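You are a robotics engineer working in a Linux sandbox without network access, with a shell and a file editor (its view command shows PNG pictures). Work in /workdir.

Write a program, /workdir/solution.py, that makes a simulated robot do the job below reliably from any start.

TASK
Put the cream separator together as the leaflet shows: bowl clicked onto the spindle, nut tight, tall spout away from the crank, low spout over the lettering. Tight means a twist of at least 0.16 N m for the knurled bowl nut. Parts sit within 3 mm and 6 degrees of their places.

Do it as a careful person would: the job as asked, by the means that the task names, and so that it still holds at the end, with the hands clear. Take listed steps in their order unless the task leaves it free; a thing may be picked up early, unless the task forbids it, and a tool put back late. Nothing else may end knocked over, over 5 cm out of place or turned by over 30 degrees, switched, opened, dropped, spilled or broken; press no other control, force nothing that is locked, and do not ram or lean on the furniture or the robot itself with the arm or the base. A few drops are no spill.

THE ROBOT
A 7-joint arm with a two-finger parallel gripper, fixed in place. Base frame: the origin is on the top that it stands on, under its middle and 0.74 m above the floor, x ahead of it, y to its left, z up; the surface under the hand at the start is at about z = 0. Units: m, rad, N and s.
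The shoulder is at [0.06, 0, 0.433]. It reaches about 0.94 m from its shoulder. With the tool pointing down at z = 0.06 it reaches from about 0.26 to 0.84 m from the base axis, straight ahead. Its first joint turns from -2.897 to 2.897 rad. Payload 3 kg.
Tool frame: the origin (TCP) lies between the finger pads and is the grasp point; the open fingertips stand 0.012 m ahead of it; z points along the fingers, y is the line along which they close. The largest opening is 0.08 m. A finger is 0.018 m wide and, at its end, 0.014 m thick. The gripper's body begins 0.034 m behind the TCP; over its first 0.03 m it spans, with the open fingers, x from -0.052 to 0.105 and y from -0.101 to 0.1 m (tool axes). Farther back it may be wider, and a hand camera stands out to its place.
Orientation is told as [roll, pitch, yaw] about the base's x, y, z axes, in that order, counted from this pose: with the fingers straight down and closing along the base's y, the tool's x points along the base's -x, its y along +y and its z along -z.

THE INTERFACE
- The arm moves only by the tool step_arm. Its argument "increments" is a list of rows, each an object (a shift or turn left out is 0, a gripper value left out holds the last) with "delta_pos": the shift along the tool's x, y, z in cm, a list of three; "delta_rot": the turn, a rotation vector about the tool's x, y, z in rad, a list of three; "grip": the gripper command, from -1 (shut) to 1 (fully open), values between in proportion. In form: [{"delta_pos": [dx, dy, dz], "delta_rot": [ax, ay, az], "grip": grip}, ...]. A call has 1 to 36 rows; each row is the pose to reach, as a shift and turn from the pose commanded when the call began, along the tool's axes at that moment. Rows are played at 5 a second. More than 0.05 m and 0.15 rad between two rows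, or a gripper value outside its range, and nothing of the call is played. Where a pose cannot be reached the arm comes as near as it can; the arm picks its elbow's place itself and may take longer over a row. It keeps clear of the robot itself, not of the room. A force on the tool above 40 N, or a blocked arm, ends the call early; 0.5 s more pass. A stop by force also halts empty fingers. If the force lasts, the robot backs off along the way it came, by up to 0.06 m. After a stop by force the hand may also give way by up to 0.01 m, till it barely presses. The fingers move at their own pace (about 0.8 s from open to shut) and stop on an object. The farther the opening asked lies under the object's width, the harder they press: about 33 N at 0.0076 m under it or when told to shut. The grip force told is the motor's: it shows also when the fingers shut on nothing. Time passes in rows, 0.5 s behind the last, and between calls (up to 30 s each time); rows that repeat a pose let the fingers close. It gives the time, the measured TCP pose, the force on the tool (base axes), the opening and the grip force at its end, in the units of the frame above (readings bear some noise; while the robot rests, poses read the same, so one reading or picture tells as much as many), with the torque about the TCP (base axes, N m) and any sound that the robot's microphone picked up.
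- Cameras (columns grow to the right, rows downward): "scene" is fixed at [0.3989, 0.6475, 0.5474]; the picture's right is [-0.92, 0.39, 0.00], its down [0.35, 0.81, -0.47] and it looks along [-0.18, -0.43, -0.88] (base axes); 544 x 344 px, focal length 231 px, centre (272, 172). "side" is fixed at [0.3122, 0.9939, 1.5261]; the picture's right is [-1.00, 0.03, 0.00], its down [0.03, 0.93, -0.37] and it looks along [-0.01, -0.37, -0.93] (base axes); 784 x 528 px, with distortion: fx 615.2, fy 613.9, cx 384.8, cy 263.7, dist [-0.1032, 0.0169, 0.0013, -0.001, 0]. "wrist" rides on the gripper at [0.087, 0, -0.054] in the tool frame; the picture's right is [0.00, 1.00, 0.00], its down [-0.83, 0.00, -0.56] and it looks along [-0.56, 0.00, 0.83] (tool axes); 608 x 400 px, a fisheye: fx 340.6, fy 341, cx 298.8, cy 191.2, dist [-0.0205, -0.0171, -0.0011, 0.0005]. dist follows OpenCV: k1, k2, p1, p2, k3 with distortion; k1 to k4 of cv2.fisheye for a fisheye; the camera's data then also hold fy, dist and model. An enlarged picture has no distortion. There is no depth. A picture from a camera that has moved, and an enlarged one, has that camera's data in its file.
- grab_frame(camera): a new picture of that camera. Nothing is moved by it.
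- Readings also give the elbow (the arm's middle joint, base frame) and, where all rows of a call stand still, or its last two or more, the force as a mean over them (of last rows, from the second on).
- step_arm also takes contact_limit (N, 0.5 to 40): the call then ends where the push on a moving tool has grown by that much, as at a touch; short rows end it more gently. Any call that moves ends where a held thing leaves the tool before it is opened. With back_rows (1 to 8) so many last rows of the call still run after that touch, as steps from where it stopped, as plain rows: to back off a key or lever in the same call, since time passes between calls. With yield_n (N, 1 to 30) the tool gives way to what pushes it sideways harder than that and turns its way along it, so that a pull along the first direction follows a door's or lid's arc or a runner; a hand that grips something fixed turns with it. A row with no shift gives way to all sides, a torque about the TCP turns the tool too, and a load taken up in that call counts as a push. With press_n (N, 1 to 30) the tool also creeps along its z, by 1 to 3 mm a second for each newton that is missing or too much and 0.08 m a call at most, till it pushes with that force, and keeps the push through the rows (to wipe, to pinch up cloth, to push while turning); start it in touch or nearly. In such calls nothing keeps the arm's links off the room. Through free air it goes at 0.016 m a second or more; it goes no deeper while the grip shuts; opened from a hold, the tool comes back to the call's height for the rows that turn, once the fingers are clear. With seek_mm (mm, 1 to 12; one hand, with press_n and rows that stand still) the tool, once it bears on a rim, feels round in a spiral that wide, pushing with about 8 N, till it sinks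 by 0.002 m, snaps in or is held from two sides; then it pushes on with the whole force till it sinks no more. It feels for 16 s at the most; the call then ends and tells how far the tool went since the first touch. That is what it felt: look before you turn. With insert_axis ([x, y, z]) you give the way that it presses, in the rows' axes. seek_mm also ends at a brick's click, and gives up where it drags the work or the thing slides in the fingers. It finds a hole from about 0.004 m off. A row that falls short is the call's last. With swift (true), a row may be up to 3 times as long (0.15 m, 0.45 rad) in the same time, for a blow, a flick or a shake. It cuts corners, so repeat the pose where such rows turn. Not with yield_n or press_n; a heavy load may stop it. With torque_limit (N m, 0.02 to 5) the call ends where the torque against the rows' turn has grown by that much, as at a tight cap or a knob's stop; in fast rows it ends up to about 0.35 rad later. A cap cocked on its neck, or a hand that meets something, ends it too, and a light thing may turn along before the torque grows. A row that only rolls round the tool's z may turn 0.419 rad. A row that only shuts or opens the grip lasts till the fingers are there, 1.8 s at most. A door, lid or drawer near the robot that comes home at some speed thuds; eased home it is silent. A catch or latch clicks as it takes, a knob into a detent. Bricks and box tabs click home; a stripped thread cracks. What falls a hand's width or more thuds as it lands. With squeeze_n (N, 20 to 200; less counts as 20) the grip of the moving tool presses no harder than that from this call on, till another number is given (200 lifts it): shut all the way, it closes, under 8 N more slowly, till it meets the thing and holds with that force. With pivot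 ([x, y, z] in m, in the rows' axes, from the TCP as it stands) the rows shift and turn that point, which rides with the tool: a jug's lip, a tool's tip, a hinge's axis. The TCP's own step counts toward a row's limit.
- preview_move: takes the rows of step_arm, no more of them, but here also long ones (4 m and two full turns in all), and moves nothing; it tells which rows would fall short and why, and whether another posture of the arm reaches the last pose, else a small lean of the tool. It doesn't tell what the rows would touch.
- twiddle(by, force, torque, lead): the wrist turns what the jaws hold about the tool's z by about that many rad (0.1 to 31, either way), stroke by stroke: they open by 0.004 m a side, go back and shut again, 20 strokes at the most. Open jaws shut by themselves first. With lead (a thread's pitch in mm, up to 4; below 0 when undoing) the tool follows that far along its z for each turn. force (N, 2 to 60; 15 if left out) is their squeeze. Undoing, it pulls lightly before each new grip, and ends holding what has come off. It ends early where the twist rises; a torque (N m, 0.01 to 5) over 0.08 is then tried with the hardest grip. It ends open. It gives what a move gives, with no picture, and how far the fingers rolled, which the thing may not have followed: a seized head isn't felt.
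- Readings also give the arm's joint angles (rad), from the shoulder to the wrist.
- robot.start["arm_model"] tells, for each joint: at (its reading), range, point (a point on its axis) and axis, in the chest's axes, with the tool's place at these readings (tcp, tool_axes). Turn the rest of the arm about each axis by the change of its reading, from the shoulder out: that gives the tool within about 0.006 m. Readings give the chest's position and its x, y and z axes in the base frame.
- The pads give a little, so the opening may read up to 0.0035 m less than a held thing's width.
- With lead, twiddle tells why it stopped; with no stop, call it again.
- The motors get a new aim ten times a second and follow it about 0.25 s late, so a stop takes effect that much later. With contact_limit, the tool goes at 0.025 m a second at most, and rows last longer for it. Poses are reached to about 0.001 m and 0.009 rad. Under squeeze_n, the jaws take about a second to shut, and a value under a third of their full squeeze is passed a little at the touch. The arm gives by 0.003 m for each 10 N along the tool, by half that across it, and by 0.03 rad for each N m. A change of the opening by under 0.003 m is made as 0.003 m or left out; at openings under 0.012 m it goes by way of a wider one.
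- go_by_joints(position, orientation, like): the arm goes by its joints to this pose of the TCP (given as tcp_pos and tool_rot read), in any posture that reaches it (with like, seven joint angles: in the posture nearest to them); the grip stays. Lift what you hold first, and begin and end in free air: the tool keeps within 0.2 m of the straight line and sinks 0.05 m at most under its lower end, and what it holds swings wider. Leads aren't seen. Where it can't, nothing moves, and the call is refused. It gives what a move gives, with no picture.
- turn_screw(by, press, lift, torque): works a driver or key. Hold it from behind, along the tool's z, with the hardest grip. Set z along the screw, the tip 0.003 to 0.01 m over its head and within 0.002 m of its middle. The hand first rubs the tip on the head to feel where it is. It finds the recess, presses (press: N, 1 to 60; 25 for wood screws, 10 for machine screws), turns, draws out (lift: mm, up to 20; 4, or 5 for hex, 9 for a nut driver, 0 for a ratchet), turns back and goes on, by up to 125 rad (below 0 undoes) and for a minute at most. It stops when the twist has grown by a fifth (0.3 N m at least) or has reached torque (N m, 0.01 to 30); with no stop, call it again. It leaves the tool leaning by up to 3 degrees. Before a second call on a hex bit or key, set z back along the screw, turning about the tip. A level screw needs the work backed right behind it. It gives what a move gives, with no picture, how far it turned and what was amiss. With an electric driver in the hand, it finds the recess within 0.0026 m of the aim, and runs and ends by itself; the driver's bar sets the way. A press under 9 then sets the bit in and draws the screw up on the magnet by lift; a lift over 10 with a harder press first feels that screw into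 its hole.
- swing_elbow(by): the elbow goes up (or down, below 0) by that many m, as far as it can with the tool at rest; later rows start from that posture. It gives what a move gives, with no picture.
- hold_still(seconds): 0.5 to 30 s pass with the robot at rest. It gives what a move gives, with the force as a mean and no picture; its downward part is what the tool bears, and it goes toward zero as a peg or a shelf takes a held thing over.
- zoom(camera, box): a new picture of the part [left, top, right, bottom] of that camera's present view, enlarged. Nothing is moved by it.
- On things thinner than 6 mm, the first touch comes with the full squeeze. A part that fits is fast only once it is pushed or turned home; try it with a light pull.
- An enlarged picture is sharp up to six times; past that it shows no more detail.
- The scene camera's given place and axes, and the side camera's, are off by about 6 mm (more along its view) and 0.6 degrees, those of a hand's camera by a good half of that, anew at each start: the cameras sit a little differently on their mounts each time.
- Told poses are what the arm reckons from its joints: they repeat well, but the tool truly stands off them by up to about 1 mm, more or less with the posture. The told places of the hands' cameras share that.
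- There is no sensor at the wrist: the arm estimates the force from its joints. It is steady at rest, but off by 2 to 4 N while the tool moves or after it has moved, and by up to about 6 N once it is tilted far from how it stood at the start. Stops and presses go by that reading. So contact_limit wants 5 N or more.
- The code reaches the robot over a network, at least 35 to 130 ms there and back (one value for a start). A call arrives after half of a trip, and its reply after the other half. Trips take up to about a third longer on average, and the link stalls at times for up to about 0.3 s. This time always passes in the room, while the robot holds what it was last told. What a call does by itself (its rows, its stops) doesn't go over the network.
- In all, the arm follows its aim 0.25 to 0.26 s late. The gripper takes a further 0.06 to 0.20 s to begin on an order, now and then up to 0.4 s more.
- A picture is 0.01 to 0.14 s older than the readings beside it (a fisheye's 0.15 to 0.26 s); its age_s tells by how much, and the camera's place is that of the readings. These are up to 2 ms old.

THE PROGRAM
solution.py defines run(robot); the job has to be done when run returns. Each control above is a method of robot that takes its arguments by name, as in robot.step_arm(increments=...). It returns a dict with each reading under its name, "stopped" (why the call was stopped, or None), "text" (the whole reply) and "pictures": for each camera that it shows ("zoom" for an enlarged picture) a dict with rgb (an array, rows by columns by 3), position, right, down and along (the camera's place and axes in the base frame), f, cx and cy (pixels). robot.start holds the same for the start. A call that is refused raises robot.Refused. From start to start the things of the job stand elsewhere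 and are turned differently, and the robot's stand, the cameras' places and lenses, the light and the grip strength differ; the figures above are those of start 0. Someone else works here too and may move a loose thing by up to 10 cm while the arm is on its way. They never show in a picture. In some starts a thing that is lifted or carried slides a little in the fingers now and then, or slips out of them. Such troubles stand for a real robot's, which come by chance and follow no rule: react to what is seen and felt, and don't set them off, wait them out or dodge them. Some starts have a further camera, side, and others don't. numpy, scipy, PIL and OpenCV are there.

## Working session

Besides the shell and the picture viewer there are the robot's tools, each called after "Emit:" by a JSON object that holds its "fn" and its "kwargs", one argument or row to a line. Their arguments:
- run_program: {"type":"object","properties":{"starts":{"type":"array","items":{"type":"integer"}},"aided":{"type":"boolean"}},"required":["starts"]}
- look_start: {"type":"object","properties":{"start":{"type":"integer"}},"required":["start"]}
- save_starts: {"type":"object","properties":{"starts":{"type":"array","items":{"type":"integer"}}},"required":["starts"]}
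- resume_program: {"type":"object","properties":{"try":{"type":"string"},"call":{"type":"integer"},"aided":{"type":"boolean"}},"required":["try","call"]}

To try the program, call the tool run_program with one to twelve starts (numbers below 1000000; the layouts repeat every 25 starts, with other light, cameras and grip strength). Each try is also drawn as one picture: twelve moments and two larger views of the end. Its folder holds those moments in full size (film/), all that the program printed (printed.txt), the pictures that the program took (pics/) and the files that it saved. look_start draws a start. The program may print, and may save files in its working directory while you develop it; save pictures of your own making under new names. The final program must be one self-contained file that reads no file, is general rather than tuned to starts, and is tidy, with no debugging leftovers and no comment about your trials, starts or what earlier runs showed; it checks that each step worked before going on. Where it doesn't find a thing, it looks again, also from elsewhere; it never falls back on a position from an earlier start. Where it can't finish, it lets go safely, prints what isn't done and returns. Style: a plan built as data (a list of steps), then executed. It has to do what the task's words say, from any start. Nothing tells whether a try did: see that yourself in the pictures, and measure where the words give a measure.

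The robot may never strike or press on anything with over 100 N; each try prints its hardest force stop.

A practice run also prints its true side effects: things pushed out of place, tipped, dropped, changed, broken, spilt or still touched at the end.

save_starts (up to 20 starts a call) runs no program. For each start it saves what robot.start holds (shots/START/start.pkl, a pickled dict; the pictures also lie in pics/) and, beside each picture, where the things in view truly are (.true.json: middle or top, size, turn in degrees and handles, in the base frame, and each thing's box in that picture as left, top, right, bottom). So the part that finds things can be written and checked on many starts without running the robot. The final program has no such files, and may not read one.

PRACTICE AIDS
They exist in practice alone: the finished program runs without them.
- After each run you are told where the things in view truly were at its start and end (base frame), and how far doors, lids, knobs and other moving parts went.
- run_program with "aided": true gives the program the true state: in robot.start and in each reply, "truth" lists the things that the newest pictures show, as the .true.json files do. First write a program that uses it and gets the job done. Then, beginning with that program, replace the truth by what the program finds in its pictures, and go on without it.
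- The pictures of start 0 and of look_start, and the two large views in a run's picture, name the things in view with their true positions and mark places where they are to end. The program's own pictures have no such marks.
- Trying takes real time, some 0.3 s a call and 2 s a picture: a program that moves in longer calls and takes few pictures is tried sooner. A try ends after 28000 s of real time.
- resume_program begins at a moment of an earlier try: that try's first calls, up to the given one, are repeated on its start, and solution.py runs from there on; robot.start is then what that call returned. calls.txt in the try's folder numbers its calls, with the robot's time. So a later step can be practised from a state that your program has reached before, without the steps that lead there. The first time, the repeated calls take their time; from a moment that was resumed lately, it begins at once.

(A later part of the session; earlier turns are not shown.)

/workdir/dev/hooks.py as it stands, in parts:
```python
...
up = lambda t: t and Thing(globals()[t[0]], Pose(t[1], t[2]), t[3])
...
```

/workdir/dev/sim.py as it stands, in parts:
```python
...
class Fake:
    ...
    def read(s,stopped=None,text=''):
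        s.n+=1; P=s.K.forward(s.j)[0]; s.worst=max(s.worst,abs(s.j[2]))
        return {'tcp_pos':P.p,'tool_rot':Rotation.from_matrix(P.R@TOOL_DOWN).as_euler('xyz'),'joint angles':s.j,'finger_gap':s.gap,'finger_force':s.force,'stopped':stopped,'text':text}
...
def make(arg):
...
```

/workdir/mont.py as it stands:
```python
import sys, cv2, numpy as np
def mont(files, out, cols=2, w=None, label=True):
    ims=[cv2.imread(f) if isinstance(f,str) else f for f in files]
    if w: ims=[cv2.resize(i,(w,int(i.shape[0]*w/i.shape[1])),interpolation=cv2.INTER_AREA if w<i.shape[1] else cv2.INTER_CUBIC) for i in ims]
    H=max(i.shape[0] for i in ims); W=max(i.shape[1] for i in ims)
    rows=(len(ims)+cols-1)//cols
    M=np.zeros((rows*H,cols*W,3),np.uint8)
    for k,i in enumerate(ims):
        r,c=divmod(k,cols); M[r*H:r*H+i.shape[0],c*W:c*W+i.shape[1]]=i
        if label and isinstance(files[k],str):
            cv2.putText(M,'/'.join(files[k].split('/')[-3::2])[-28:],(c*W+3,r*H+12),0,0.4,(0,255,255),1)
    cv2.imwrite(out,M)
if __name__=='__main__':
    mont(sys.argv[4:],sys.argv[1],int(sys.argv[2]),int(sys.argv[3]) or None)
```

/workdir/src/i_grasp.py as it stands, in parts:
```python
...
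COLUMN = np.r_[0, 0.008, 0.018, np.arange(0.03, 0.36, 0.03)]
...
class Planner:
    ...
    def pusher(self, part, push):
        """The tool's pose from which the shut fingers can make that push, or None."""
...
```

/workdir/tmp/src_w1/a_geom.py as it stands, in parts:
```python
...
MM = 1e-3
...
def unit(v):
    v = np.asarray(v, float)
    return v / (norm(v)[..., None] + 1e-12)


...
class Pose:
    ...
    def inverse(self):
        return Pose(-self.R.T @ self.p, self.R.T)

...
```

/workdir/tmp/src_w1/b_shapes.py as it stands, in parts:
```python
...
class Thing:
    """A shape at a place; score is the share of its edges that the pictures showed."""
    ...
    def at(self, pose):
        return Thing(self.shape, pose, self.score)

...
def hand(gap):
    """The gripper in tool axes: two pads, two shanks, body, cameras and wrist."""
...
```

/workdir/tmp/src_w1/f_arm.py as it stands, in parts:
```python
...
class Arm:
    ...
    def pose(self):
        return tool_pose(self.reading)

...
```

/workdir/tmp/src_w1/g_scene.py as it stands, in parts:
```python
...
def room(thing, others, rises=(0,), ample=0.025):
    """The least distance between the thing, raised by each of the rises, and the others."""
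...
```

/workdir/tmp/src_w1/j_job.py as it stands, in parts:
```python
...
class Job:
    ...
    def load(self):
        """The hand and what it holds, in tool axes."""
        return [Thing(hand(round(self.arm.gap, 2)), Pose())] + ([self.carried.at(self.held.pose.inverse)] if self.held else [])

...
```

```bash
cd /workdir; cat dev/hooks.py
```

```text
# ======== development hooks (never part of the final file)
import pickle, time, os, traceback
np.set_printoptions(precision=3, suppress=True, linewidth=200)
NAME = {v: k for k, v in list(globals().items()) if isinstance(v, Shape)}
TRUE = {'copper distributor':DISTRIBUTOR,'skimming disc':DISC,'brass top disc':TOP_DISC,'bowl hood':HOOD,'tall milk spout':TALL_SPOUT,'low cream spout':LOW_SPOUT,'float chamber':CHAMBER,'copper float':FLOAT,'milk tank':TANK,'tank stopper':STOPPER,'bowl bottom':BOWL}
LOG = dict(calls=0, views=[], truth=None, t0=time.time(), job=None)
def f1(v): return '[' + ' '.join(f'{x:.1f}' for x in v) + ']'
def desc(t):
    if t is None: return 'None'
    F = LOG['job'].scene.mat.pose if LOG['job'].scene else Pose()
    s = f"{NAME.get(t.shape)} {f1(F.inverse(t.pose.p)*1000)} tilt {math.degrees(t.pose.tilt):.1f} yaw {math.degrees(wrap(t.pose.yaw-F.yaw)):.0f} s{t.score:.2f}"
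    c = t.pose(t.shape.middle + [0.029 if t.shape in (TALL_SPOUT, LOW_SPOUT) else 0, 0, 0])
    xs = [x for x in LOG['truth'] or [] if TRUE.get(x['name']) is t.shape]
    if xs:
        x = min(xs, key=lambda x: norm(c - x['centre'])); s += f" err {f1((c - x['centre'])*1000)} true tilt {x['tilt']}"
    return s
class Proxy:
    def __init__(s, robot): s.r = robot; s.start = robot.start; s.Refused = robot.Refused
    def __getattr__(s, name):
        def call(**kw):
            LOG['calls'] += 1
            r = getattr(s.r, name)(**kw)
            if r.get('truth') is not None: LOG['truth'] = r['truth']
            if name not in ('zoom', 'grab_frame', 'preview_move', 'hold_still'):
                now = tool_pose(r); cmd = LOG.get('cmd')
                if name == 'step_arm' and cmd and not r['stopped']:
                    row = kw['increments'][-1]; cmd = cmd @ Pose(np.array(row.get('delta_pos', [0,0,0]))/100, turn(row.get('delta_rot', [0,0,0])))
                elif name == 'go_by_joints': cmd = tool_pose(dict(tcp_pos=kw['position'], tool_rot=kw['orientation']))
                else: cmd = now
                LOG['cmd'] = cmd; E = f"e{f1((now.p-cmd.p)*1000)}r{norm(turn_of(now.R@cmd.R.T))*1000:.0f}"
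                F = LOG['job'].scene.mat.pose if LOG['job'] and LOG['job'].scene else Pose()
                opt = {k: v for k, v in kw.items() if k not in ('increments', 'position', 'orientation', 'like')}
                extra = [l for l in r['text'].split('\n') if l.split(':')[0] not in ('mean force','mean moment','clock','tcp_pos','tool_rot','force','moment','finger_gap','finger_force','joint angles','elbow','chest position','chest axes','stops so far',"joints allow a turn about the tool's z of")]
                if not LOG.get('quiet'): print(f"    #{LOG['calls']} {name[:4]}{len(kw.get('increments', ''))} {opt or ''} t{r['clock']} p{f1(F.inverse(r['tcp_pos'])*1000)} {E} j{'%.2f,%.2f'%(r['joint angles'][2],r['joint angles'][4])} F{f1(r['force'])} g{r['finger_gap']*1000:.1f}/{r['finger_force']:.0f} {' '.join(extra).replace('the force on the tool changed by as much as was asked','touch').split('; the commanded pose')[0]}")
            return r
        return call
_vi = View.__init__
def _init(self, picture, corr, grip):
    _vi(self, picture, corr, grip); LOG['last'] = self; self.rgb = picture['rgb']; self.call = LOG['calls']
    small = {k: v for k, v in picture.items() if k != 'rgb'}
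    LOG['views'].append(dict(call=LOG['calls'], pic=small, corr=(corr.p, corr.R), tool=(grip.pose.p, grip.pose.R), gap=LOG['job'].arm.gap, truth=LOG['truth'])); self.rec = LOG['views'][-1]
View.__init__ = _init
def draw(v, t, others=()):
    im = (255*(v.rgb[..., ::-1]/255.)**0.8).astype(np.uint8).copy(); P, T = v.outline(t, others)
    if len(P):
        for u, s in zip(v.pixels(P), v.agreement(P, v.normals(P, T), 0.35*MM)): cv2.circle(im, (int(u[0]*8), int(u[1]*8)), 9, (0,255,0) if s > 0.5 else (255,0,255), -1, cv2.LINE_AA, 3)
    cv2.putText(im, f"{v.call} {NAME.get(t.shape)} {t.score:.2f}", (4, 20), 0, 0.7, (0,255,255), 2)
    cv2.imwrite(f"o{v.call:03d}_{NAME.get(t.shape)}.jpg", im)
pk = lambda t: t and (NAME[t.shape], t.pose.p, t.pose.R, t.score)
up = lambda t: t and Thing(globals()[t[0]], Pose(t[1], t[2]), t[3])
_fit = fit
def fit(thing, views, doubt, others=()):
    t = _fit(thing, views, doubt, others); who = traceback.extract_stack(limit=2)[0].name
    if who not in ('search', 'take_stock', '<genexpr>', 'calibrate', '<lambda>', 'matched', 'best_spin', 'rummage'):
        print(f"  {who}@{views[-1].call}: {desc(t)} moved {f1((t.middle-thing.middle)*1000)}"); draw(views[-1], t, others)
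        views[-1].rec.setdefault('fits', []).append(dict(who=who, prior=pk(thing), result=pk(t), doubt=doubt, others=[pk(o) for o in others]))
    return t
def traced(cls, name, show):
    old = getattr(cls, name)
    def new(self, *a, **k):
        t0 = time.time(); r = old(self, *a, **k); print(f"  {name} ({time.time()-t0:.1f}s): {show(self, r, *a)}"); return r
    setattr(cls, name, new)
traced(Job, 'find_housing', lambda j, r: f"{j.scene.mat.pose.p} {j.scene.mat.pose.yaw:.3f} corr {f1(j.arm.correction.p*1000)} {f1(turn_of(j.arm.correction.R)*1000)}")
traced(Job, 'survey', lambda j, r, *a: '\n     ' + '\n     '.join(desc(t) for t in j.scene.leaflets + j.scene.loose))
traced(Job, 'look_round', lambda j, r, *a: ' | '.join(desc(t) for t in j.scene.loose if norm((t.middle-a[0].middle)[:2]) < 0.16))
traced(Scene, 'rummage', lambda j, r, *a: [desc(t) for t in r])
def hdesc(part, h): return f"{NAME[h.shape]} grip {GRIPS[h.shape].index(h.grip)} z{h.pose.p[2]*1000:.0f} open {h.opening*1000:.0f} lean {math.degrees(angle_between(h.pose.axis, -UP)):.0f} tool tilt {math.degrees(angle_between((part.pose@h.pose).axis, -UP)):.0f}" if h else 'None'
traced(Planner, 'any_grasp', lambda p, r, part, *a: hdesc(part, r))
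traced(Planner, 'shove', lambda p, r, part: r and f"from {f1(p.scene.mat.pose.inverse(r[0].p)*1000)} to {f1(p.scene.mat.pose.inverse(r[1].p)*1000)}")
_si = Planner.shut_in_by
def _shut(p, c):
    r = _si(p, c)
    if r: print('  shut in:', [desc(t) for t in r])
    return r
Planner.shut_in_by = _shut
traced(Job, 'park', lambda j, r, *a: desc(j.scene.loose[-1]))
_bs = best_spin
def best_spin(thing, views, *a):
    t = _bs(thing, views, *a); others = a[0] if a else ()
    if traceback.extract_stack(limit=2)[0].name != 'search': print(f"  spin@{views[-1].call}: {desc(t)} was {math.degrees(wrap(t.pose.yaw-thing.pose.yaw)):.0f} off"); draw(views[-1], t, others)
    return t
_af = Job.account_for
def _account(self, step, **k):
    n = len(self.scene.stack); seat = self.seat(step); _af(self, step, **k)
    if len(self.scene.stack) > n:
        t = self.scene.stack[-1]; print("  seat", desc(t), "off", f1(seat.inverse(t.pose.p) * 1000)); draw(LOG['last'], t, self.scene.stack[:-1])
Job.account_for = _account
def state(j):
    s = j.scene
    return dict(calls=LOG['calls'], corr=(j.arm.correction.p, j.arm.correction.R), fixtures=[pk(t) for t in [s.pedestal, s.mast] + s.leaflets], stack=[pk(t) for t in s.stack], loose=[pk(t) for t in s.loose], mat=pk(s.mat), start=LOG['start'])
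STATES = {}
_ji = Job.__init__
def _jinit(self, robot): LOG['job'] = self; _ji(self, robot)
Job.__init__ = _jinit
_fp = Job.fit_part
def _fit_part(self, step):
    k = PLAN.index(step); STATES[k] = state(self); LOG['fails'] = 0
    print(f"== {k} {step.name} after call {LOG['calls']} real {time.time()-LOG['t0']:.0f}s")
    if k == 0 and 'after_survey' in globals(): after_survey(self)
    if k >= STOP: raise SystemExit
    try: return _fp(self, step)
    except Trouble: raise
    except Exception: print('Error', traceback.format_exc()[-900:]); raise
Job.fit_part = _fit_part
_run = run
def run(robot):
    robot = Proxy(robot); LOG['truth'] = robot.start.get('truth')
    try:
        if RESUME:
            S = pickle.load(open(f'/workdir/runs/{RESUME[0]}/states.pkl', 'rb'))[RESUME[1]]; now = robot.start
            robot.start = LOG['start'] = S['start']; job = Job(robot); LOG['calls'] = S['calls']
            job.arm.reading = now; job.arm.aim = job.arm.pose; job.arm.correction = Pose(*S['corr'])
            job.scene = s = Scene(up(S['mat'])); job.planner = Planner(job.kinematics, s)
            s.leaflets, s.stack, s.loose = ([up(t) for t in S[k]] for k in ('fixtures', 'stack', 'loose'))
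            s.leaflets = s.leaflets[-1:]
            if 'hack' in globals(): hack(job)
            for step in PLAN[RESUME[1]:]: job.fit_part(step)
        else:
            LOG['start'] = {k: v for k, v in robot.start.items() if k != 'truth'}; _run(robot)
    except SystemExit: pass
    except Exception: print(traceback.format_exc()[-900:])
    finally:
        pickle.dump(STATES, open('states.pkl', 'wb')); pickle.dump(LOG['views'], open('views.pkl', 'wb'))
        print('-' * 1 + ' ' * 2000 + f"done real {time.time()-LOG['t0']:.0f}s")
```

```bash
cd /workdir; cat tmp/at.py; cat dev/lib.py; cat dev/sim.py; cat dev/stress.py
```

```text
__name__='x'
exec(open('/workdir/dev/sim.py').read())
from collections import Counter
def at_step(run,K):
    job,rob=make(run); st=runstates(run)[K]; sc=job.scene
    sc.stack=[up(t) for t in st['stack']]; sc.loose=[up(t) for t in st['loose']]
    V=[v for v in pickle.load(open(f'/workdir/runs/{run}/views.pkl','rb')) if v['call']<=st['calls']][-1]
    rob.j=job.kinematics.solve(Pose(*V['tool'])); job.arm.reading=rob.read(); job.arm.aim=job.arm.pose
    return job,rob
def lastfit(run,name):
    for v in pickle.load(open(f'/workdir/runs/{run}/views.pkl','rb'))[::-1]:
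        for f in v.get('fits',[]):
            if f['result'][0]==name and f['who']=='inspect': return up(f['result'])
def why(P,part):
    C=Counter(); sc=P.scene; K=P.kinematics; ok=[]
    for h in holds_on(part):
        if not downward(part.pose,h): continue
        tool=part.pose@h.first; w=way_in(part,h); g=Thing(hand(h.opening),tool); gi=GRIPS[part.shape].index(h.grip)
        if sc.height(g.sketch)<MM: r='ground'
        elif room_to_enter(g,w,[part],COLUMN[:6])<MM: r='self'
        elif h.grip.skew and not P.may_slide(part,tool@h.pose.inverse): r='slide'
        elif room_to_enter(g,w,sc.things(part),COLUMN)<=1.5*MM: r='hit '+'+'.join(sorted({SN[o.shape] for o in sc.things(part) if room_to_enter(g,w,[o],COLUMN)<=1.5*MM}))
        else:
            j=K.solve(tool)
            if j is None: r='ik'
            elif P.forearm_room(j,part)<0.02: r='forearm '+'+'.join(SN[o.shape] for o in sc.things(part,sc.pedestal) if room(K.forearm(j),[o],ample=0.05)<0.02)
            elif P.strain(tool,part)==np.inf: r='ik above'
            else: r='ok'; ok.append(h)
        C[gi,r]+=1
    for k,v in sorted(C.items()): print('  ',k,v)
    return ok
SN={v:k for k,v in SH.items()}
import glob,pickle,sys,time
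sys.path.insert(0,'/workdir')
for f in sorted(glob.glob('/workdir/src/*.py')): exec(compile(open(f).read(),f,'exec'))
from mont import mont
np.set_printoptions(precision=3,suppress=True,linewidth=170)
def mkview(pic,corr=Pose(),gap=0.08):
    MOUNT=Pose([0.0866,0,-0.0536],np.array([[0,1,0],[-0.8276,0,-0.5613],[-0.5613,0,0.8276]]).T)
    v=View(pic,corr,Thing(hand(gap),told_camera(pic)@MOUNT.inverse)); v.rgb=pic['rgb']; 
    v.gripper=Thing(Shape(*hand(gap).solids[:7]),v.gripper.pose)
    return v
def overlay(v,things,others=(),r=1.2,gamma=0.8):
    im=(255*(v.rgb[...,::-1]/255.)**gamma).astype(np.uint8).copy()
    for t in things:
        P,T=v.outline(t,[o for o in others if o is not t])
        if not len(P): continue
        a=v.agreement(P,v.normals(P,T),0.35*MM)
        for u,s in zip(v.pixels(P),a): cv2.circle(im,(int(u[0]*8),int(u[1]*8)),int(r*8),(0,255,0) if s>0.5 else (255,0,255),-1,cv2.LINE_AA,3)
    return im
def tune(make,x,pose,vs,steps=(3,1.5,0.7,0.3),names=None,others=()):
    x=np.array(x,float)
    for st in steps:
        f=lambda x: rate(Thing(make(x),pose),vs,others,tolerance=max(st*0.5,0.25)*MM)
        best=f(x)
        for it in range(4):
            imp=False
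            for i in range(len(x)):
                for d in (-st,st):
                    y=x.copy(); y[i]+=d; s=f(y)
                    if s>best+1e-4: best,x,imp=s,y,True
            if not imp: break
    print(np.round(x,1),round(best,3)); return x
NAMES={'copper distributor':DISTRIBUTOR,'skimming disc':DISC,'brass top disc':TOP_DISC,'bowl hood':HOOD,'tall milk spout':TALL_SPOUT,'low cream spout':LOW_SPOUT,'float chamber':CHAMBER,'copper float':FLOAT,'milk tank':TANK,'tank stopper':STOPPER,'bowl bottom':BOWL,'nut':NUT,'holder':HOLDER,'leaflet':LEAFLET,'housing':HOUSING}
NAME={v:k for k,v in NAMES.items()}
def centre(t): return t.pose(t.shape.middle+[0.029 if t.shape in (TALL_SPOUT,LOW_SPOUT) else 0,0,0])
def vs_truth(t,truth):
    c=[x for x in truth if x['name']==NAME[t.shape]]
    if not c: return None
    x=min(c,key=lambda x:norm(np.array(x['centre'])-centre(t)))
    return (centre(t)-x['centre'])*1000,math.degrees(t.pose.tilt)-x['tilt']
def unpack(d,corr):
    v=View(d['pic'],corr,Thing(Shape(*hand(0.08).solids[:6]),Pose(*d['tool']))); v.rgb=d['pic']['rgb']; return v
def load(f):
    D=pickle.load(open(f,'rb')); corr=Pose(*D['corr']); D['views']=[unpack(d,corr) for d in D['O']]; D['cal']=[unpack(d,corr) for d in D['V']]; D['housing']=Thing(HOUSING,Pose(*D['H'])); return D
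SH={k:v for k,v in list(globals().items()) if isinstance(v,Shape)}
up=lambda t: t and Thing(SH[t[0]],Pose(t[1],t[2]),t[3])
def rview(r,corr=None):
    pic=dict(r['pic'],rgb=cv2.imdecode(r['pic']['png'],1) if 'png' in r['pic'] else cv2.imread(r['file'])[...,::-1].copy()); v=View(pic,corr or Pose(*r['corr']),Thing(Shape(*hand(r['gap']).solids[:7]),Pose(*r['tool']))); v.rgb=pic['rgb']; v.rec=r; return v
def runviews(run):
    V=pickle.load(open(f'/workdir/runs/{run}/views.pkl','rb')); F=sorted((f for f in glob.glob(f'/workdir/runs/{run}/pics/*.png') if not f.split('/')[-1].startswith('000_')),key=lambda f:int(f.split('/')[-1].split('_')[0]))
    if len(F)==len(V)+1: F=F[1:]
    if len(F)!=len(V): print('pics',len(F),'views',len(V))
    return [dict(r,file=f) for r,f in zip(V,F+[None]*len(V))]
def runstates(run): return pickle.load(open(f'/workdir/runs/{run}/states.pkl','rb'))
# kinematic stand-in: whole job with perfect perception. sim.py RUN[:seed] ...
exec(open('/workdir/dev/lib.py').read())
class Refused(Exception): pass
class Fake:
    Refused=Refused
    def __init__(s,start): s.start=start; s.K=Kinematics(start); s.j=np.array(start['joint angles']); s.gap=0.08; s.force=0; s.n=0; s.worst=0; s.job=None; s.near=(1,'')
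    def read(s,stopped=None,text=''):
        s.n+=1; P=s.K.forward(s.j)[0]; s.worst=max(s.worst,abs(s.j[2]))
        return {'tcp_pos':P.p,'tool_rot':Rotation.from_matrix(P.R@TOOL_DOWN).as_euler('xyz'),'joint angles':s.j,'finger_gap':s.gap,'finger_force':s.force,'stopped':stopped,'text':text}
    def step_arm(s,increments,**k):
        P=s.K.forward(s.j)[0]; last=Pose()
        for row in increments:
            if 'grip' in row:
                s.gap,s.force=(row['grip']+1)*0.04,0
                if s.gap==0 and 'squeeze_n' in k: s.gap,s.force=s.job.lasthold.width,30
                continue
            d=Pose(np.array(row.get('delta_pos',[0,0,0]))/100,turn(row.get('delta_rot',[0,0,0])))
            assert norm(d.p-last.p)<0.05 and norm(turn_of(d.R@last.R.T))<0.15; last=d
            j=s.K.solve(P@d,s.j,0.0)
            if j is None: break
            s.j=j
        return s.read(text='heard: snap' if k.get('contact_limit')==14 else '')
    def go_by_joints(s,position,orientation,like): s.j=np.array(like); return s.read()
class SimJob(Job):
    def choose(s,step): part,hold=Job.choose(s,step); s.lasthold=hold; s.log.append(f"t{math.degrees(part.pose.tilt):.0f}{'' if part.shape is step.shape else NAME[part.shape][:5]}g{GRIPS[hold.shape].index(hold.grip)}/{math.degrees(angle_between((part.pose@hold.pose).axis,-UP)):.0f}") if part.pose.tilt>0.4 or part.shape is not step.shape else 0; return part,hold
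    def inspect(s,thing): return Thing(thing.shape,thing.pose,0.9)
    def in_hand(s): pass
    def click(s,step): pass
    def tighten(s,step): pass
    def nest(s,goal): return True
    def take_stock(s,views,spots):
        if s.fell: s.scene.loose.append(s.fell); s.fell=None
    def let_go(s):
        Job.let_go(s); p=s.astray
        if 0.3<p.pose.tilt<1: s.fell=p.at(upright([*p.pose.p[:2],s.scene.spots(p.pose.p,0,0)[0,2]]))
    def shove(s,part):
        r=s.planner.shove(part); s.log.append('shove' if r else 'noshove')
        if r: s.fell=part.shifted(r[1].p-r[0].p-0.008*unit(r[1].p-r[0].p))
        return Job.shove(s,part)
    def account_for(s,step,fastened=False):
        seat=s.seat(step); m=seat(step.shape.middle); az=s.kinematics.azimuth(seat.p)
        if step.shape in SPOUTS and not s.gets_to(s.over(m,0.3)): s.log.append('noview')
        s.astray=None; s.scene.stack.append(Thing(step.shape,seat))
_rt=Planner.route
def route(p,start,joints,goal,load,bj):
    r=_rt(p,start,joints,goal,load,bj)
    if bj and not r: JOB.log.append('noroute')
    elif bj:
        off=max(norm((p.kinematics.forward(c[-1])[0].p-e.p)[:2]) for c,e in zip(r,(start,goal)))
        if off>0.005: JOB.log.append(f'aside{off*1000:.0f}/{min(p.load_room(j,load) for c in r for a,b in zip([c[0]]+waypoints(c),waypoints(c)) for j in between(a,b,0.05))*1000:.0f}')
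    return r
Planner.route=route
def toss(sc,t,rng,tilt):
    for _ in range(200):
        spot=sc.spots(t.middle+np.r_[rng.uniform(-.12,.12,2),0],0,0)[0]; q=sc.mat.pose.inverse(spot)
        n=t.at(resting(t.shape,tilt,rng.uniform(0,math.tau)).shifted(spot))
        if abs(q[0])<0.44 and -0.2<q[1]<0.2 and abs(sc.height(n.cloud))<0.001 and all(min(o.distance(n.cloud).min(),n.distance(o.cloud).min())>0.001 for o in sc.things(t) if norm(o.middle-n.middle)<o.shape.radius+n.shape.radius): return sc.update(t,n)
    return t
def make(arg):
    global JOB
    run,*seed=arg.split(':'); st=runstates(run)[0]; rob=Fake(st['start']); JOB=rob.job=job=SimJob(rob); job.log=[]; job.fell=None; job.arm.look=lambda *a:None
    job.scene=sc=Scene(up(st['stack'][0])); job.planner=Planner(job.kinematics,sc); sc.leaflets=[up(t) for t in st['fixtures'][-1:]]; sc.loose=[up(t) for t in st['loose']]
    if seed:
        rng=np.random.default_rng(int(seed[0])); parts=[t for t in sc.loose if t.shape in GRIPS]
        for i in rng.permutation(len(parts))[:5]:
            t=parts[i]; toss(sc,t,rng,rng.choice(t.shape.rests) if t.shape is not STOPPER else t.shape.rests[0])
    return job,rob
if __name__=='__main__':
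  for arg in sys.argv[1:]:
    job,rob=make(arg); T=time.time(); print('##',arg)
    try:
        f=job.scene.mat.pose; job.rise(max(0,0.42-job.arm.pose.p[2])); job.move_over(f([0.29,0.26,0.05]),0.54); job.survey()
        for step in PLAN:
            n=rob.n; rob.worst=0; job.fit_part(step)
            if job.log or rob.worst>1.1 or rob.n-n>40: print('  ',step.name,*job.log,f'calls {rob.n-n} j3 {rob.worst:.1f}',flush=True)
            job.log=[]
    except Trouble as e: print('   FAILED',e,job.log[:6])
    print(f'   {time.time()-T:.0f}s',flush=True)
# stress.py A B [names]: one step with its part tossed at random; perfect perception
__name__='x'
exec(open('/workdir/tmp/at.py').read())
RUNS={0: '030_start25', 1: '031_start51', 14: '031_start64', 16: '030_start41', 17: '030_start42', 3: '030_start28', 8: '031_start58', 9: '028_start34', 6: '031_start56', 7: '028_start32', 10: '030_start35', 11: '030_start36', 12: '030_start62', 2: '027_start2', 4: '027_start4', 5: '027_start5', 13: '028_start38', 15: '031_start65', 18: '031_start68', 19: '031_start69',20:'031_start20',21:'031_start21',22:'031_start22',23:'031_start23',24:'031_start24'}
def settle(sc,shape,xy,yaw,tilt0):
    best=None
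    for tilt in tilt0+np.radians(np.arange(-8,9,1.0) if shape is not STOPPER else np.arange(-16,17,1.0)):
        t=Thing(shape,resting(shape,abs(tilt) if tilt<math.pi else math.tau-tilt,yaw).shifted(np.r_[xy,0])); c=t.cloud
        t=t.shifted(UP*(np.where(sc.inset(c)>0,0.01,0)-c[:,2]).max())
        if best is None or t.middle[2]<best.middle[2]-1e-5: best=t
    return best
def sample(seed,ks=None):
    rng=np.random.default_rng(seed); L=int(rng.integers(25)); job,rob=make(RUNS[L]); sc=job.scene
    K=int(rng.choice(ks or [0,0,1,1,2,4,7,8,9,9,10,11,12,13,14,15,16,16]))
    for s in PLAN[:K]:
        if sc.loose_like(s.shape): sc.loose.remove(sc.loose_like(s.shape)[0])
        sc.stack.append(Thing(s.shape,job.seat(s)))
    shape=PLAN[K].shape
    for old in sc.loose_like(shape)[1:]:   # the tossed one must be the next
        pass
    old=sc.loose_like(shape)[0]; sc.loose.remove(old)
    tilt=rng.choice(shape.rests if shape is not STOPPER else shape.rests[:1])
    if shape in (DISC,TOP_DISC,DISTRIBUTOR,BOWL,HOOD) and tilt==0 and rng.random()<0.6: tilt=rng.choice(shape.rests[1:])
    while True:
        xy=(old.middle+(sc.mat.pose.p-old.middle)*rng.uniform(0,1)**2)[:2]+rng.normal(0,0.07,2)
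        q=sc.mat.pose.inverse(np.r_[xy,0])
        if not (abs(q[0])<0.55 and -0.22<q[1]<0.3): continue
        t=settle(sc,shape,xy,rng.uniform(0,math.tau),tilt)
        if room(t,sc.things())>0.0005 and not sc.on_stack(t) and min(o.distance(t.cloud).min() for o in sc.things())>0 and not any(norm((o.middle-t.middle)[:2])<0.03 for o in sc.things()): break
    t.score=0.95; sc.loose.append(t)
    if shape is DISC:
        keep=sc.loose_like(DISC)
        for d in keep:
            if d is not t: d.shape=OTHER_DISC
    f=sc.mat.pose; rob.j=job.kinematics.solve(job.over(t.middle*[1,1,0],0.46))
    if rob.j is None or job.planner.forearm_room(rob.j)<0.02: rob.j=job.kinematics.solve(job.over(f.p+[0.1,0.1,0],0.5))
    job.arm.reading=rob.read(); job.arm.aim=job.arm.pose
    return job,rob,L,K,t
Scene.rummage=lambda *a:[]
OTHER_DISC=cone(29,16.3,24,STEEL); GRIPS[OTHER_DISC]=GRIPS[DISC]; NAME[OTHER_DISC]='odisc'; SN[OTHER_DISC]='ODISC'; SQUAT+=(OTHER_DISC,)
if sys.argv[0].endswith('stress.py'):
  import io,contextlib,signal
  def alarm(*a): raise TimeoutError
  signal.signal(signal.SIGALRM,alarm)
  seeds=range(int(sys.argv[1]),int(sys.argv[2])) if ',' not in sys.argv[1] else [int(s) for s in sys.argv[1].split(',') if s]
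  for seed in seeds:
    try: job,rob,L,K,t=sample(seed)
    except IndexError: continue
    sc=job.scene; t0=time.time(); out=io.StringIO(); res='ok'; signal.alarm(400)
    try:
        with contextlib.redirect_stdout(out): job.fit_part(PLAN[K])
    except Trouble: res='FAIL'
    except TimeoutError: res='TIMEOUT'
    except Exception as e: res='ERROR '+repr(e)
    signal.alarm(0)
    msgs=Counter(l.split(': ')[1][:22] for l in out.getvalue().split('\n') if ': ' in l)
    print(seed,res,'L%d'%L,PLAN[K].name,np.round(sc.mat.pose.inverse(t.middle)[:2]*1000),'t%d'%round(math.degrees(t.pose.tilt)),' '.join(job.log[:7]),dict(msgs) or '','j3 %.1f'%rob.worst,'%ds'%round(time.time()-t0),flush=True)
```

```bash
cd /workdir; cat src/a_geom.py src/b_shapes.py
```

```text
import itertools
import math
import re
import time
from copy import copy
from dataclasses import dataclass, replace
from functools import cached_property, lru_cache

import cv2
import numpy as np
from scipy.optimize import least_squares
from scipy.spatial.transform import Rotation

MM = 1e-3
UP = np.array([0.0, 0.0, 1.0])
TOOL_DOWN = np.diag([-1.0, 1.0, -1.0])


class Trouble(Exception):
    """A step did not work out; the text says what was seen or felt."""


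# ---------------------------------------------------------------- geometry

def norm(v):
    return np.sqrt(np.einsum("...i,...i", v, v))


def unit(v):
    v = np.asarray(v, float)
    return v / (norm(v)[..., None] + 1e-12)


def turn(vector):
    return cv2.Rodrigues(np.asarray(vector, float))[0]


def turn_of(matrix):
    return Rotation.from_matrix(matrix).as_rotvec()


def heading(angle):
    return np.array([math.cos(angle), math.sin(angle), 0.0])


def bearing(v):
    return math.atan2(v[1], v[0])


def wrap(angle):
    return (angle + math.pi) % math.tau - math.pi


def angle_between(a, b):
    return math.acos(np.clip(unit(a) @ unit(b), -1, 1))


def swing(a, b):
    """The shortest turn that takes direction a to direction b."""
    axis = np.cross(a, b)
    return turn(unit(axis if norm(axis) > 1e-9 else [1, 0, 0]) * angle_between(a, b))


def thinned(items, most):
    return items if len(items) <= most else items[np.linspace(0, len(items) - 1, most).astype(int)]


def circle(count):
    return np.arange(count) * math.tau / count


class Pose:
    """A rigid placement: called on points it maps them, and `@` chains two."""

    def __init__(self, p=(0, 0, 0), R=np.eye(3)):
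        self.p, self.R = np.array(p, float), np.array(R, float)

    def __call__(self, points):
        return np.asarray(points, float) @ self.R.T + self.p

    def __matmul__(self, other):
        return Pose(self(other.p), self.R @ other.R)

    @property
    def inverse(self):
        return Pose(-self.R.T @ self.p, self.R.T)

    @property
    def axis(self):
        return self.R[:, 2]

    @property
    def yaw(self):
        return bearing(self.R[:, 0])

    @property
    def tilt(self):
        return angle_between(self.axis, UP)

    def shifted(self, by):
        return Pose(self.p + by, self.R)

    def turned(self, vector, about):
        R = turn(vector)
        return Pose(about + R @ (self.p - about), R @ self.R)


def upright(p, yaw=0.0):
    return Pose(p, turn(UP * yaw))


def partway(a, b, share):
    return a.turned(share * turn_of(b.R @ a.R.T), a.p).shifted(share * (b.p - a.p))


def apart(a, b):
    """How far two poses differ, a turn counted as the way it takes a point 0.1 m off."""
    return norm(a.p - b.p) + 0.1 * norm(turn_of(a.R @ b.R.T))


# ---------------------------------------------------------------- solids

class Lathe:
    """A turned solid, from a closed (radius, height) profile in mm that runs
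    outward along the underside and back along the top. A third entry marks a
    corner that is too faint to look for."""

    def __init__(self, profile, pose=Pose()):
        self.faint = [len(corner) > 2 or corner[0] == 0 for corner in profile]
        self.corners = np.array([corner[:2] for corner in profile]) * MM
        self.sides = [(a, b) for a, b in zip(self.corners, np.roll(self.corners, -1, 0)) if a[0] + b[0] > 0]
        self.pose = pose

    @staticmethod
    def ring(radius, height, count):
        angles = (np.arange(count) + 0.5) * math.tau / count
        spokes = np.c_[np.cos(angles), np.sin(angles), np.zeros(count)]
        return radius * spokes + height * UP, np.cross(UP, spokes)

    def edges(self, eye):
        """Points and tangents on the creases, and on the outline as seen from eye."""
        eye = self.pose.inverse(eye)
        lines = [self.ring(r, z, int(330 * math.sqrt(r))) for (r, z), faint in zip(self.corners, self.faint) if not faint]
        for a, b in self.sides:
            dr, dz = b - a
            graze = (dz * a[0] + dr * (eye[2] - a[1])) / (dz * norm(eye[:2]) + 1e-9) if dz > 2 * MM else 1
            if abs(graze) < 0.97:
                count = max(2, int(norm(b - a) / (3 * MM)))
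                along = a + np.outer((np.arange(count) + 0.5) / count, b - a)
                for side in (-1, 1):
                    plane = np.array([heading(bearing(eye) + side * math.acos(graze)), UP])
                    lines.append((along @ plane, np.tile(unit(b - a) @ plane, (count, 1))))
        if not lines:
            return np.zeros((0, 3)), np.zeros((0, 3))
        points, tangents = map(np.concatenate, zip(*lines))
        return self.pose(points), tangents @ self.pose.R.T

    def surface(self, spacing):
        rings = [self.ring(r, z, 1 + int(math.tau * r / spacing))[0]
                 for a, b in self.sides for r, z in np.linspace(a, b, 1 + int(norm(b - a) / spacing), endpoint=False)]
        return self.pose(np.concatenate(rings))

    def hides(self, points, eye):
        back = self.pose.inverse
        p = back(points)
        d = unit(back(eye) - p)
        (r0, z0), (r1, z1) = (np.array(ends).T[:, :, None] for ends in zip(*self.sides))
        flat = abs(z1 - z0) < 1e-5
        t = (z0 - p[:, 2]) / (d[:, 2] + 1e-12)
        r = np.hypot(p[:, 0] + t * d[:, 0], p[:, 1] + t * d[:, 1])
        hit = flat & (t > MM / 2) & ((r - r0) * (r - r1) < 0)
        slope = (r1 - r0) / np.where(flat, 1, z1 - z0)
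        wall = r0 + slope * (p[:, 2] - z0)
        a = (d[:, :2] ** 2).sum(1) - (slope * d[:, 2]) ** 2 + 1e-12
        b = (p[:, :2] * d[:, :2]).sum(1) - wall * slope * d[:, 2]
        root = b * b - a * ((p[:, :2] ** 2).sum(1) - wall ** 2)
        for side in (-1, 1):
            t = (side * np.sqrt(np.maximum(root, 0)) - b) / a
            z = p[:, 2] + t * d[:, 2]
            hit |= ~flat & (root > 1e-12) & (t > MM / 2) & ((z - z0) * (z - z1) < 0)
        return hit.any(0)

    def distance(self, points):
        """How far the points are from the solid; below zero inside it."""
        p = self.pose.inverse(points)
        q = np.stack([norm(p[..., :2]), p[..., 2]], -1)
        gap, inside = np.inf, False
        for a, b in self.sides:
            along = np.clip((q - a) @ (b - a) / ((b - a) @ (b - a)), 0, 1)
            gap = np.minimum(gap, norm(q - a - along[..., None] * (b - a)))
            if a[1] != b[1]:
                wall = a[0] + (q[..., 1] - a[1]) * (b[0] - a[0]) / (b[1] - a[1])
                inside ^= ((a[1] > q[..., 1]) != (b[1] > q[..., 1])) & (q[..., 0] < wall)
        return np.where(inside, -gap, gap)


class Block:
    """A box, from its x, y and z ranges in mm."""

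    def __init__(self, x, y, z, pose=Pose()):
        low, high = np.sort([x, y, z], axis=1).T * MM
        self.half = (high - low) / 2
        self.pose = pose @ Pose((low + high) / 2)

    def lattice(self, spacing):
        axes = [np.linspace(-h, h, 2 + int(2 * h / spacing)) for h in self.half]
        points = np.stack(np.meshgrid(*axes), -1).reshape(-1, 3)
        return points, abs(points) > self.half - 1e-9

    def edges(self, eye):
        points, outer = self.lattice(max(3 * MM, self.half.max() / 20))
        on_edge = outer.sum(1) == 2
        return self.pose(points[on_edge]), ~outer[on_edge] @ self.pose.R.T

    def surface(self, spacing):
        points, outer = self.lattice(spacing)
        return self.pose(points[outer.any(1)])

    def hides(self, points, eye):
        back = self.pose.inverse
        p = back(points)
        d = unit(back(eye) - p) + 1e-12
        core = np.maximum(self.half - 0.1 * MM, 0)
        t = np.sort([(-core - p) / d, (core - p) / d], axis=0)
        return t[1].min(1) > np.maximum(t[0].max(1), 0)

    def distance(self, points):
        q = abs(self.pose.inverse(points)) - self.half
        return norm(np.maximum(q, 0)) + np.minimum(np.maximum(np.maximum(q[..., 0], q[..., 1]), q[..., 2]), 0)


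class Drilled(Block):
    """A box with a hole down its middle."""

    def distance(self, points):
        return np.maximum(super().distance(points), 6 * MM - norm(self.pose.inverse(points)[..., :2]))


class Shape:
    """A rigid thing made of solids, with its origin under the middle of its foot. `colours`
    maps heights (mm) to the colour below them; `rests` are the tilts (degrees) it can lie at."""

    def __init__(self, *solids, colours=None, rests=(0,)):
        self.solids, self.colours, self.rests = solids, colours or {}, np.radians(rests)
        self.round = len(solids) == 1 and isinstance(solids[0], Lathe)

    @cached_property
    def cloud(self):
        points = np.concatenate([solid.surface(5 * MM if self.radius < 0.12 else 9 * MM) for solid in self.solids])
        return points[self.distance(points) < MM / 2]

    @cached_property
    def sketch(self):
        """Fewer points than the cloud, but with all corners."""
        return np.concatenate([solid.surface(12 * MM) for solid in self.solids])

    @cached_property
    def bounds(self):
        return self.sketch.min(0), self.sketch.max(0)

    @cached_property
    def middle(self):
        return UP * sum(self.bounds) / 2

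    @cached_property
    def radius(self):
        return norm(self.sketch - self.middle).max()

    def hides(self, points, eye):
        return np.any([solid.hides(points, eye) for solid in self.solids], axis=0)

    def distance(self, points):
        return np.min([solid.distance(points) for solid in self.solids], axis=0)

    def edges(self, eye, most):
        points, tangents = map(np.concatenate, zip(*(solid.edges(eye) for solid in self.solids)))
        points, tangents = thinned(points, most), thinned(tangents, most)
        seen = ~self.hides(points, eye)
        return points[seen], tangents[seen]

    def patches(self, eye):
        """For each colour, points of the surface that face the eye."""
        points = thinned(self.cloud, 300)
        points = points[(self.distance(points + 2 * MM * unit(eye - points)) > MM) & ~self.hides(points, eye)]
        zone = np.searchsorted(list(self.colours), points[:, 2] / MM)
        return [(points[zone == k], colour) for k, colour in enumerate(self.colours.values())]


@dataclass(eq=False)
class Thing:
    """A shape at a place; score is the share of its edges that the pictures showed."""
    shape: Shape
    pose: Pose
    score: float = 0.0

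    @cached_property
    def middle(self):
        return self.pose(self.shape.middle)

    @cached_property
    def cloud(self):
        return self.pose(self.shape.cloud)

    @property
    def sketch(self):
        return self.pose(self.shape.sketch)

    def distance(self, points):
        return self.shape.distance(self.pose.inverse(points))

    def hides(self, points, eye):
        back = self.pose.inverse
        return self.shape.hides(back(points), back(eye))

    def at(self, pose):
        return Thing(self.shape, pose, self.score)

    def shifted(self, by):
        return self.at(self.pose.shifted(by))


def along_x(x, z, droop=0.0):
    """Lays a solid's axis along x, from the point (x, 0, z) in mm."""
    return Pose(np.array([x, 0, z]) * MM, turn([0, math.pi / 2 + droop, 0]))


def rod(radius, length, pose):
    return Lathe([(0, 0), (radius, 0, FAINT), (radius, length), (0, length)], pose)


def tube(height, droop):
    return Lathe([(0, 0), (8.5, 0, FAINT), (7, 59.2), (0, 59.2)], along_x(49, height, droop))


def cone(radius, shoulder, height, colour):
    return Shape(Lathe([(radius - 2, 0, FAINT), (radius, 0), (radius, 1.8), (13, shoulder), (13, height),
                        (8.3, height), (8.3, shoulder - 1, FAINT)]), colours={26: colour}, rests=(0, 125, 180))


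FAINT = "faint"

# Colours as (log red/green, log blue/green).
STEEL, BRASS, COPPER, RED = (0.0, -0.04), (0.22, -0.8), (0.55, -0.5), (0.8, 0.0)
CREAM, YELLOW, BROWN, WOOD = (0.05, -0.12), (0.14, -0.57), (0.16, -0.1), (0.3, -0.4)

BOWL = Shape(Lathe([(0, 24), (5.3, 24, FAINT), (5.3, 1, FAINT), (6.4, 0), (38, 0), (38, 14), (34.4, 14), (34.4, 6, FAINT),
                    (7.9, 6), (7.9, 109.6, FAINT), (5.8, 113.4), (5.8, 123, FAINT), (5, 126), (0, 126)]),
             colours={127: STEEL}, rests=(0, 106))
DISTRIBUTOR = cone(27, 13.7, 24, COPPER)
DISC = cone(29, 16.3, 24, STEEL)
TOP_DISC = cone(29, 16.3, 25, BRASS)
HOOD = Shape(Lathe([(31, 0), (34, 0), (34, 78.5), (16, 97.6), (16, 107.8), (8.2, 107.8), (8.2, 95, FAINT), (31, 77, FAINT)]),
             colours={108: STEEL}, rests=(0, 90))
NUT = Shape(Lathe([(6, 0), (15.8, 0), (15.8, 15), (6, 15)]), colours={16: BRASS}, rests=(0, 90))
TALL_SPOUT = Shape(Lathe([(41, 0), (45, 0), (45, 7, FAINT), (49.9, 7), (49.9, 87), (45.9, 87), (45.9, 70, FAINT), (32.9, 70),
                          (32.9, 67), (41, 67, FAINT)]), tube(77.7, 0.204), colours={88: STEEL}, rests=(0, 90))
LOW_SPOUT = Shape(Lathe([(20.9, 0, FAINT), (45, 0), (45, 7, FAINT), (49.9, 7), (49.9, 41), (45.9, 41), (45.9, 10, FAINT), (20.9, 10)]),
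                  tube(17.8, 0.131), colours={42: YELLOW})
SPOUTS = TALL_SPOUT, LOW_SPOUT
BODIES, TUBES = ({spout: Shape(spout.solids[k], colours=spout.colours) for spout in SPOUTS} for k in (0, 1))
CHAMBER = Shape(Lathe([(4, 0, FAINT), (45, 0), (45, 7, FAINT), (49.9, 7), (49.9, 10), (29, 10, FAINT), (29, 39.2), (25.5, 39.2),
                       (25.5, 10, FAINT), (4, 10)]), colours={40: STEEL})
FLOAT = Shape(Lathe([(0, 0), (16, 0, FAINT), (22, 3), (22, 8), (6, 11), (6, 25), (0, 25)]), colours={26: COPPER}, rests=(0, 133))
TANK = Shape(Lathe([(4.9, 0, FAINT), (24.5, 0, FAINT), (24.5, 9, FAINT), (33, 9, FAINT), (60, 27.8), (64.5, 64.2), (65, 68),
                    (62, 68), (57.3, 30, FAINT), (33, 12, FAINT), (11, 12, FAINT), (11, 26), (4.9, 26)]), colours={69: CREAM})
KNOB = [(4.9, 60.3, FAINT), (7.7, 60.3), (10.9, 64.2, FAINT), (10.9, 76.3), (7, 80), (0, 80)]
STOPPER = Shape(Lathe([(0, 0), (3, 0), (4.5, 2.1, FAINT), *KNOB]), colours={60: BRASS, 81: BROWN}, rests=(86, 0))
CLOSE_UP = {STOPPER: Shape(Lathe([(0, 0), (3, 0), (4.7, 3), *KNOB]))}      # with the edges that show only in the hand
HOUSING = Shape(Lathe([(0, 12), (47, 12, FAINT), (35, 26, FAINT), (35, 72, FAINT), (51, 86.5), (51, 125), (46, 125), (46, 92, FAINT),
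                       (13, 92, FAINT), (13, 96.3), (5, 96.3, FAINT), (5, 118.5, FAINT), (3.3, 120), (0, 120)]),
                Block((-70, 70), (-65, 65), (0, 11)),
                Lathe([(0, 0), (27, 0, FAINT), (27, 34), (18, 42, FAINT), (0, 42)], along_x(30, 62)),
                Block((73, 80), (-7, 7), (20, 68)),
                rod(9, 48, along_x(80, 25)), colours={126: RED})
MAT = Shape(Block((-440, 440), (-200, 130), (-10, 0)))
LEANING = Pose(UP * 0.009, turn([math.radians(59.4), 0, 0]))
LEAFLET = Shape(Block((-210, 210), (0, 297), (-5, 0), LEANING),
                *(Block((x, x), (7, 266), (0.5, 0.5), LEANING) for x in (-202.5, -122, -40.5, 40.5, 122, 202.5)),
                *(Block((-202, 202), (y, y), (0.5, 0.5), LEANING) for y in (6.7, 93, 180, 266)))
HOLDER = Shape(Drilled((-20, 20), (-20, 20), (0, 20)), Lathe([(5.2, 1, FAINT), (6, 1, FAINT), (6, 20, FAINT), (5.2, 20)]),
               colours={21: WOOD})

# The robot: its stand and mast; the forearm, from the wrist along z; the room that the wrist may take up
# in any posture, in tool axes; and the faces of the open pads that the hand's camera sees.
PEDESTAL = Shape(Block((-200, 150), (-140, 220), (55, 105)), rod(100, 300, Pose([0.05, 0, 0.1])))
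MAST = Shape(rod(32, 900, Pose([-0.16, 0.18, 0.1])))
FOREARM = Shape(rod(52, 194, Pose([0, -0.062, 0], turn([-math.pi / 2, 0, 0]))), Block((-52, 52), (55, 132), (0, 190)),
                rod(62, 280, Pose(UP * 0.12)))
WRIST = Shape(rod(192, 115, Pose(UP * -0.265)))
PADS = Shape(*(Block((8.75, 8.75), (s * 40, s * 49.7), (-5.4, 9.8)) for s in (-1, 1)),
             *(Block((-8.75, 8.75), (s * 40, s * 48.5), (-5.4, -5.4)) for s in (-1, 1)))
EYE = np.array([0.087, 0, -0.054])       # the hand's camera in tool axes


@lru_cache(maxsize=64)
def hand(gap):
    """The gripper in tool axes: two pads, two shanks, body, cameras and wrist."""
    g = gap / MM / 2
    return Shape(*(Block((-9, 9), (s * g, s * (g + 14.5)), (-6, 12)) for s in (-1, 1)),
                 *(Block((-10.5, 10.5), (s * (g + 8), s * (g + 21)), (-15, -6)) for s in (-1, 1)),
                 *(Block((-10.5, 10.5), (s * (g + 11), s * (g + 26)), (-34, -15)) for s in (-1, 1)),
                 Block((-22, 22), (-101, 101), (-60, -34)), Block((-29, 29), (-101, 101), (-110, -60)),
                 Block((-52, -29), (-17, 17), (-82, -44)),
                 Block((-14, 14), (-14, 14), (-14, 14), Pose([0.094, 0, -0.065], turn([0, -0.6, 0]))),
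                 Block((29, 85), (-6, 6), (-96, -68)), Block((-44, 44), (-88, 103), (-148, -110)),
                 Block((-45, 45), (-45, 45), (-295, -148)))
```

```bash
cd /workdir; export OMP_NUM_THREADS=1; cat > tmp/u01.py <<'E'
exec(open('/workdir/tmp/at.py').read())
run='031_start21'
job,rob=make(run); sc=job.scene; F=sc.mat.pose
V=pickle.load(open(f'/workdir/runs/{run}/views.pkl','rb'))
for v in V:
    for f in v.get('fits',[]):
        if f['result'][0]=='BOWL' and v['call'] in (155,180):
            t=up(f['result']); print(v['call'],F.inverse(t.pose.p)*1000,F.R.T@t.pose.axis,t.score)
            if v['call']==155: part=t
push=F.R@np.array([-8.9,37,0])*MM; push=unit(push)*0.03
s=job.planner.pusher(part,push); print(s and F.inverse(s.p)*1000)
sc.loose=[part]; s=job.planner.pusher(part,push); print(s and F.inverse(s.p)*1000, F.R.T@s.R)
g=Thing(hand(0),s); print(room(g,[part]),room(g,[part],COLUMN))
E
python3 tmp/u01.py; ls runs/031_start21/ | head -30; ls runs/031_start21/film
```

```text
155 [-141.608  -67.869   42.497] [ 0.107  0.953 -0.285] 0.6113397015049118
180 [-138.122  -51.28    40.31 ] [-0.028  0.96  -0.278] 0.5302838132560447
180 [-138.136  -51.281   40.288] [-0.028  0.96  -0.278] 0.5137389572226424
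None
[-109.531  -98.671   16.156] [[-0.972 -0.234  0.   ]
 [-0.234  0.972  0.   ]
 [ 0.     0.    -1.   ]]
-0.012934628282087579 -0.012936881991699775
calls.txt
film
film.png
o025_LEAFLET.jpg
o038_LOW_SPOUT.jpg
o040_TALL_SPOUT.jpg
o043_BOWL.jpg
o046_HOOD.jpg
o051_HOOD.jpg
o054_HOOD.jpg
o062_BOWL.jpg
o065_LOW_SPOUT.jpg
o069_DISC.jpg
o074_DISC.jpg
o078_DISC.jpg
o091_BOWL.jpg
o094_LOW_SPOUT.jpg
o099_DISC.jpg
o104_DISC.jpg
o110_DISC.jpg
o126_BOWL.jpg
o129_LOW_SPOUT.jpg
o132_DISC.jpg
o137_DISC.jpg
o143_DISC.jpg
o155_BOWL.jpg
o158_LOW_SPOUT.jpg
o180_BOWL.jpg
o185_BOWL.jpg
o189_BOWL.jpg
00_0s.png
01_40s.png
02_116s.png
03_165s.png
04_238s.png
05_347s.png
06_431s.png
07_596s.png
08_815s.png
09_1086s.png
10_1272s.png
11_1450s.png
```

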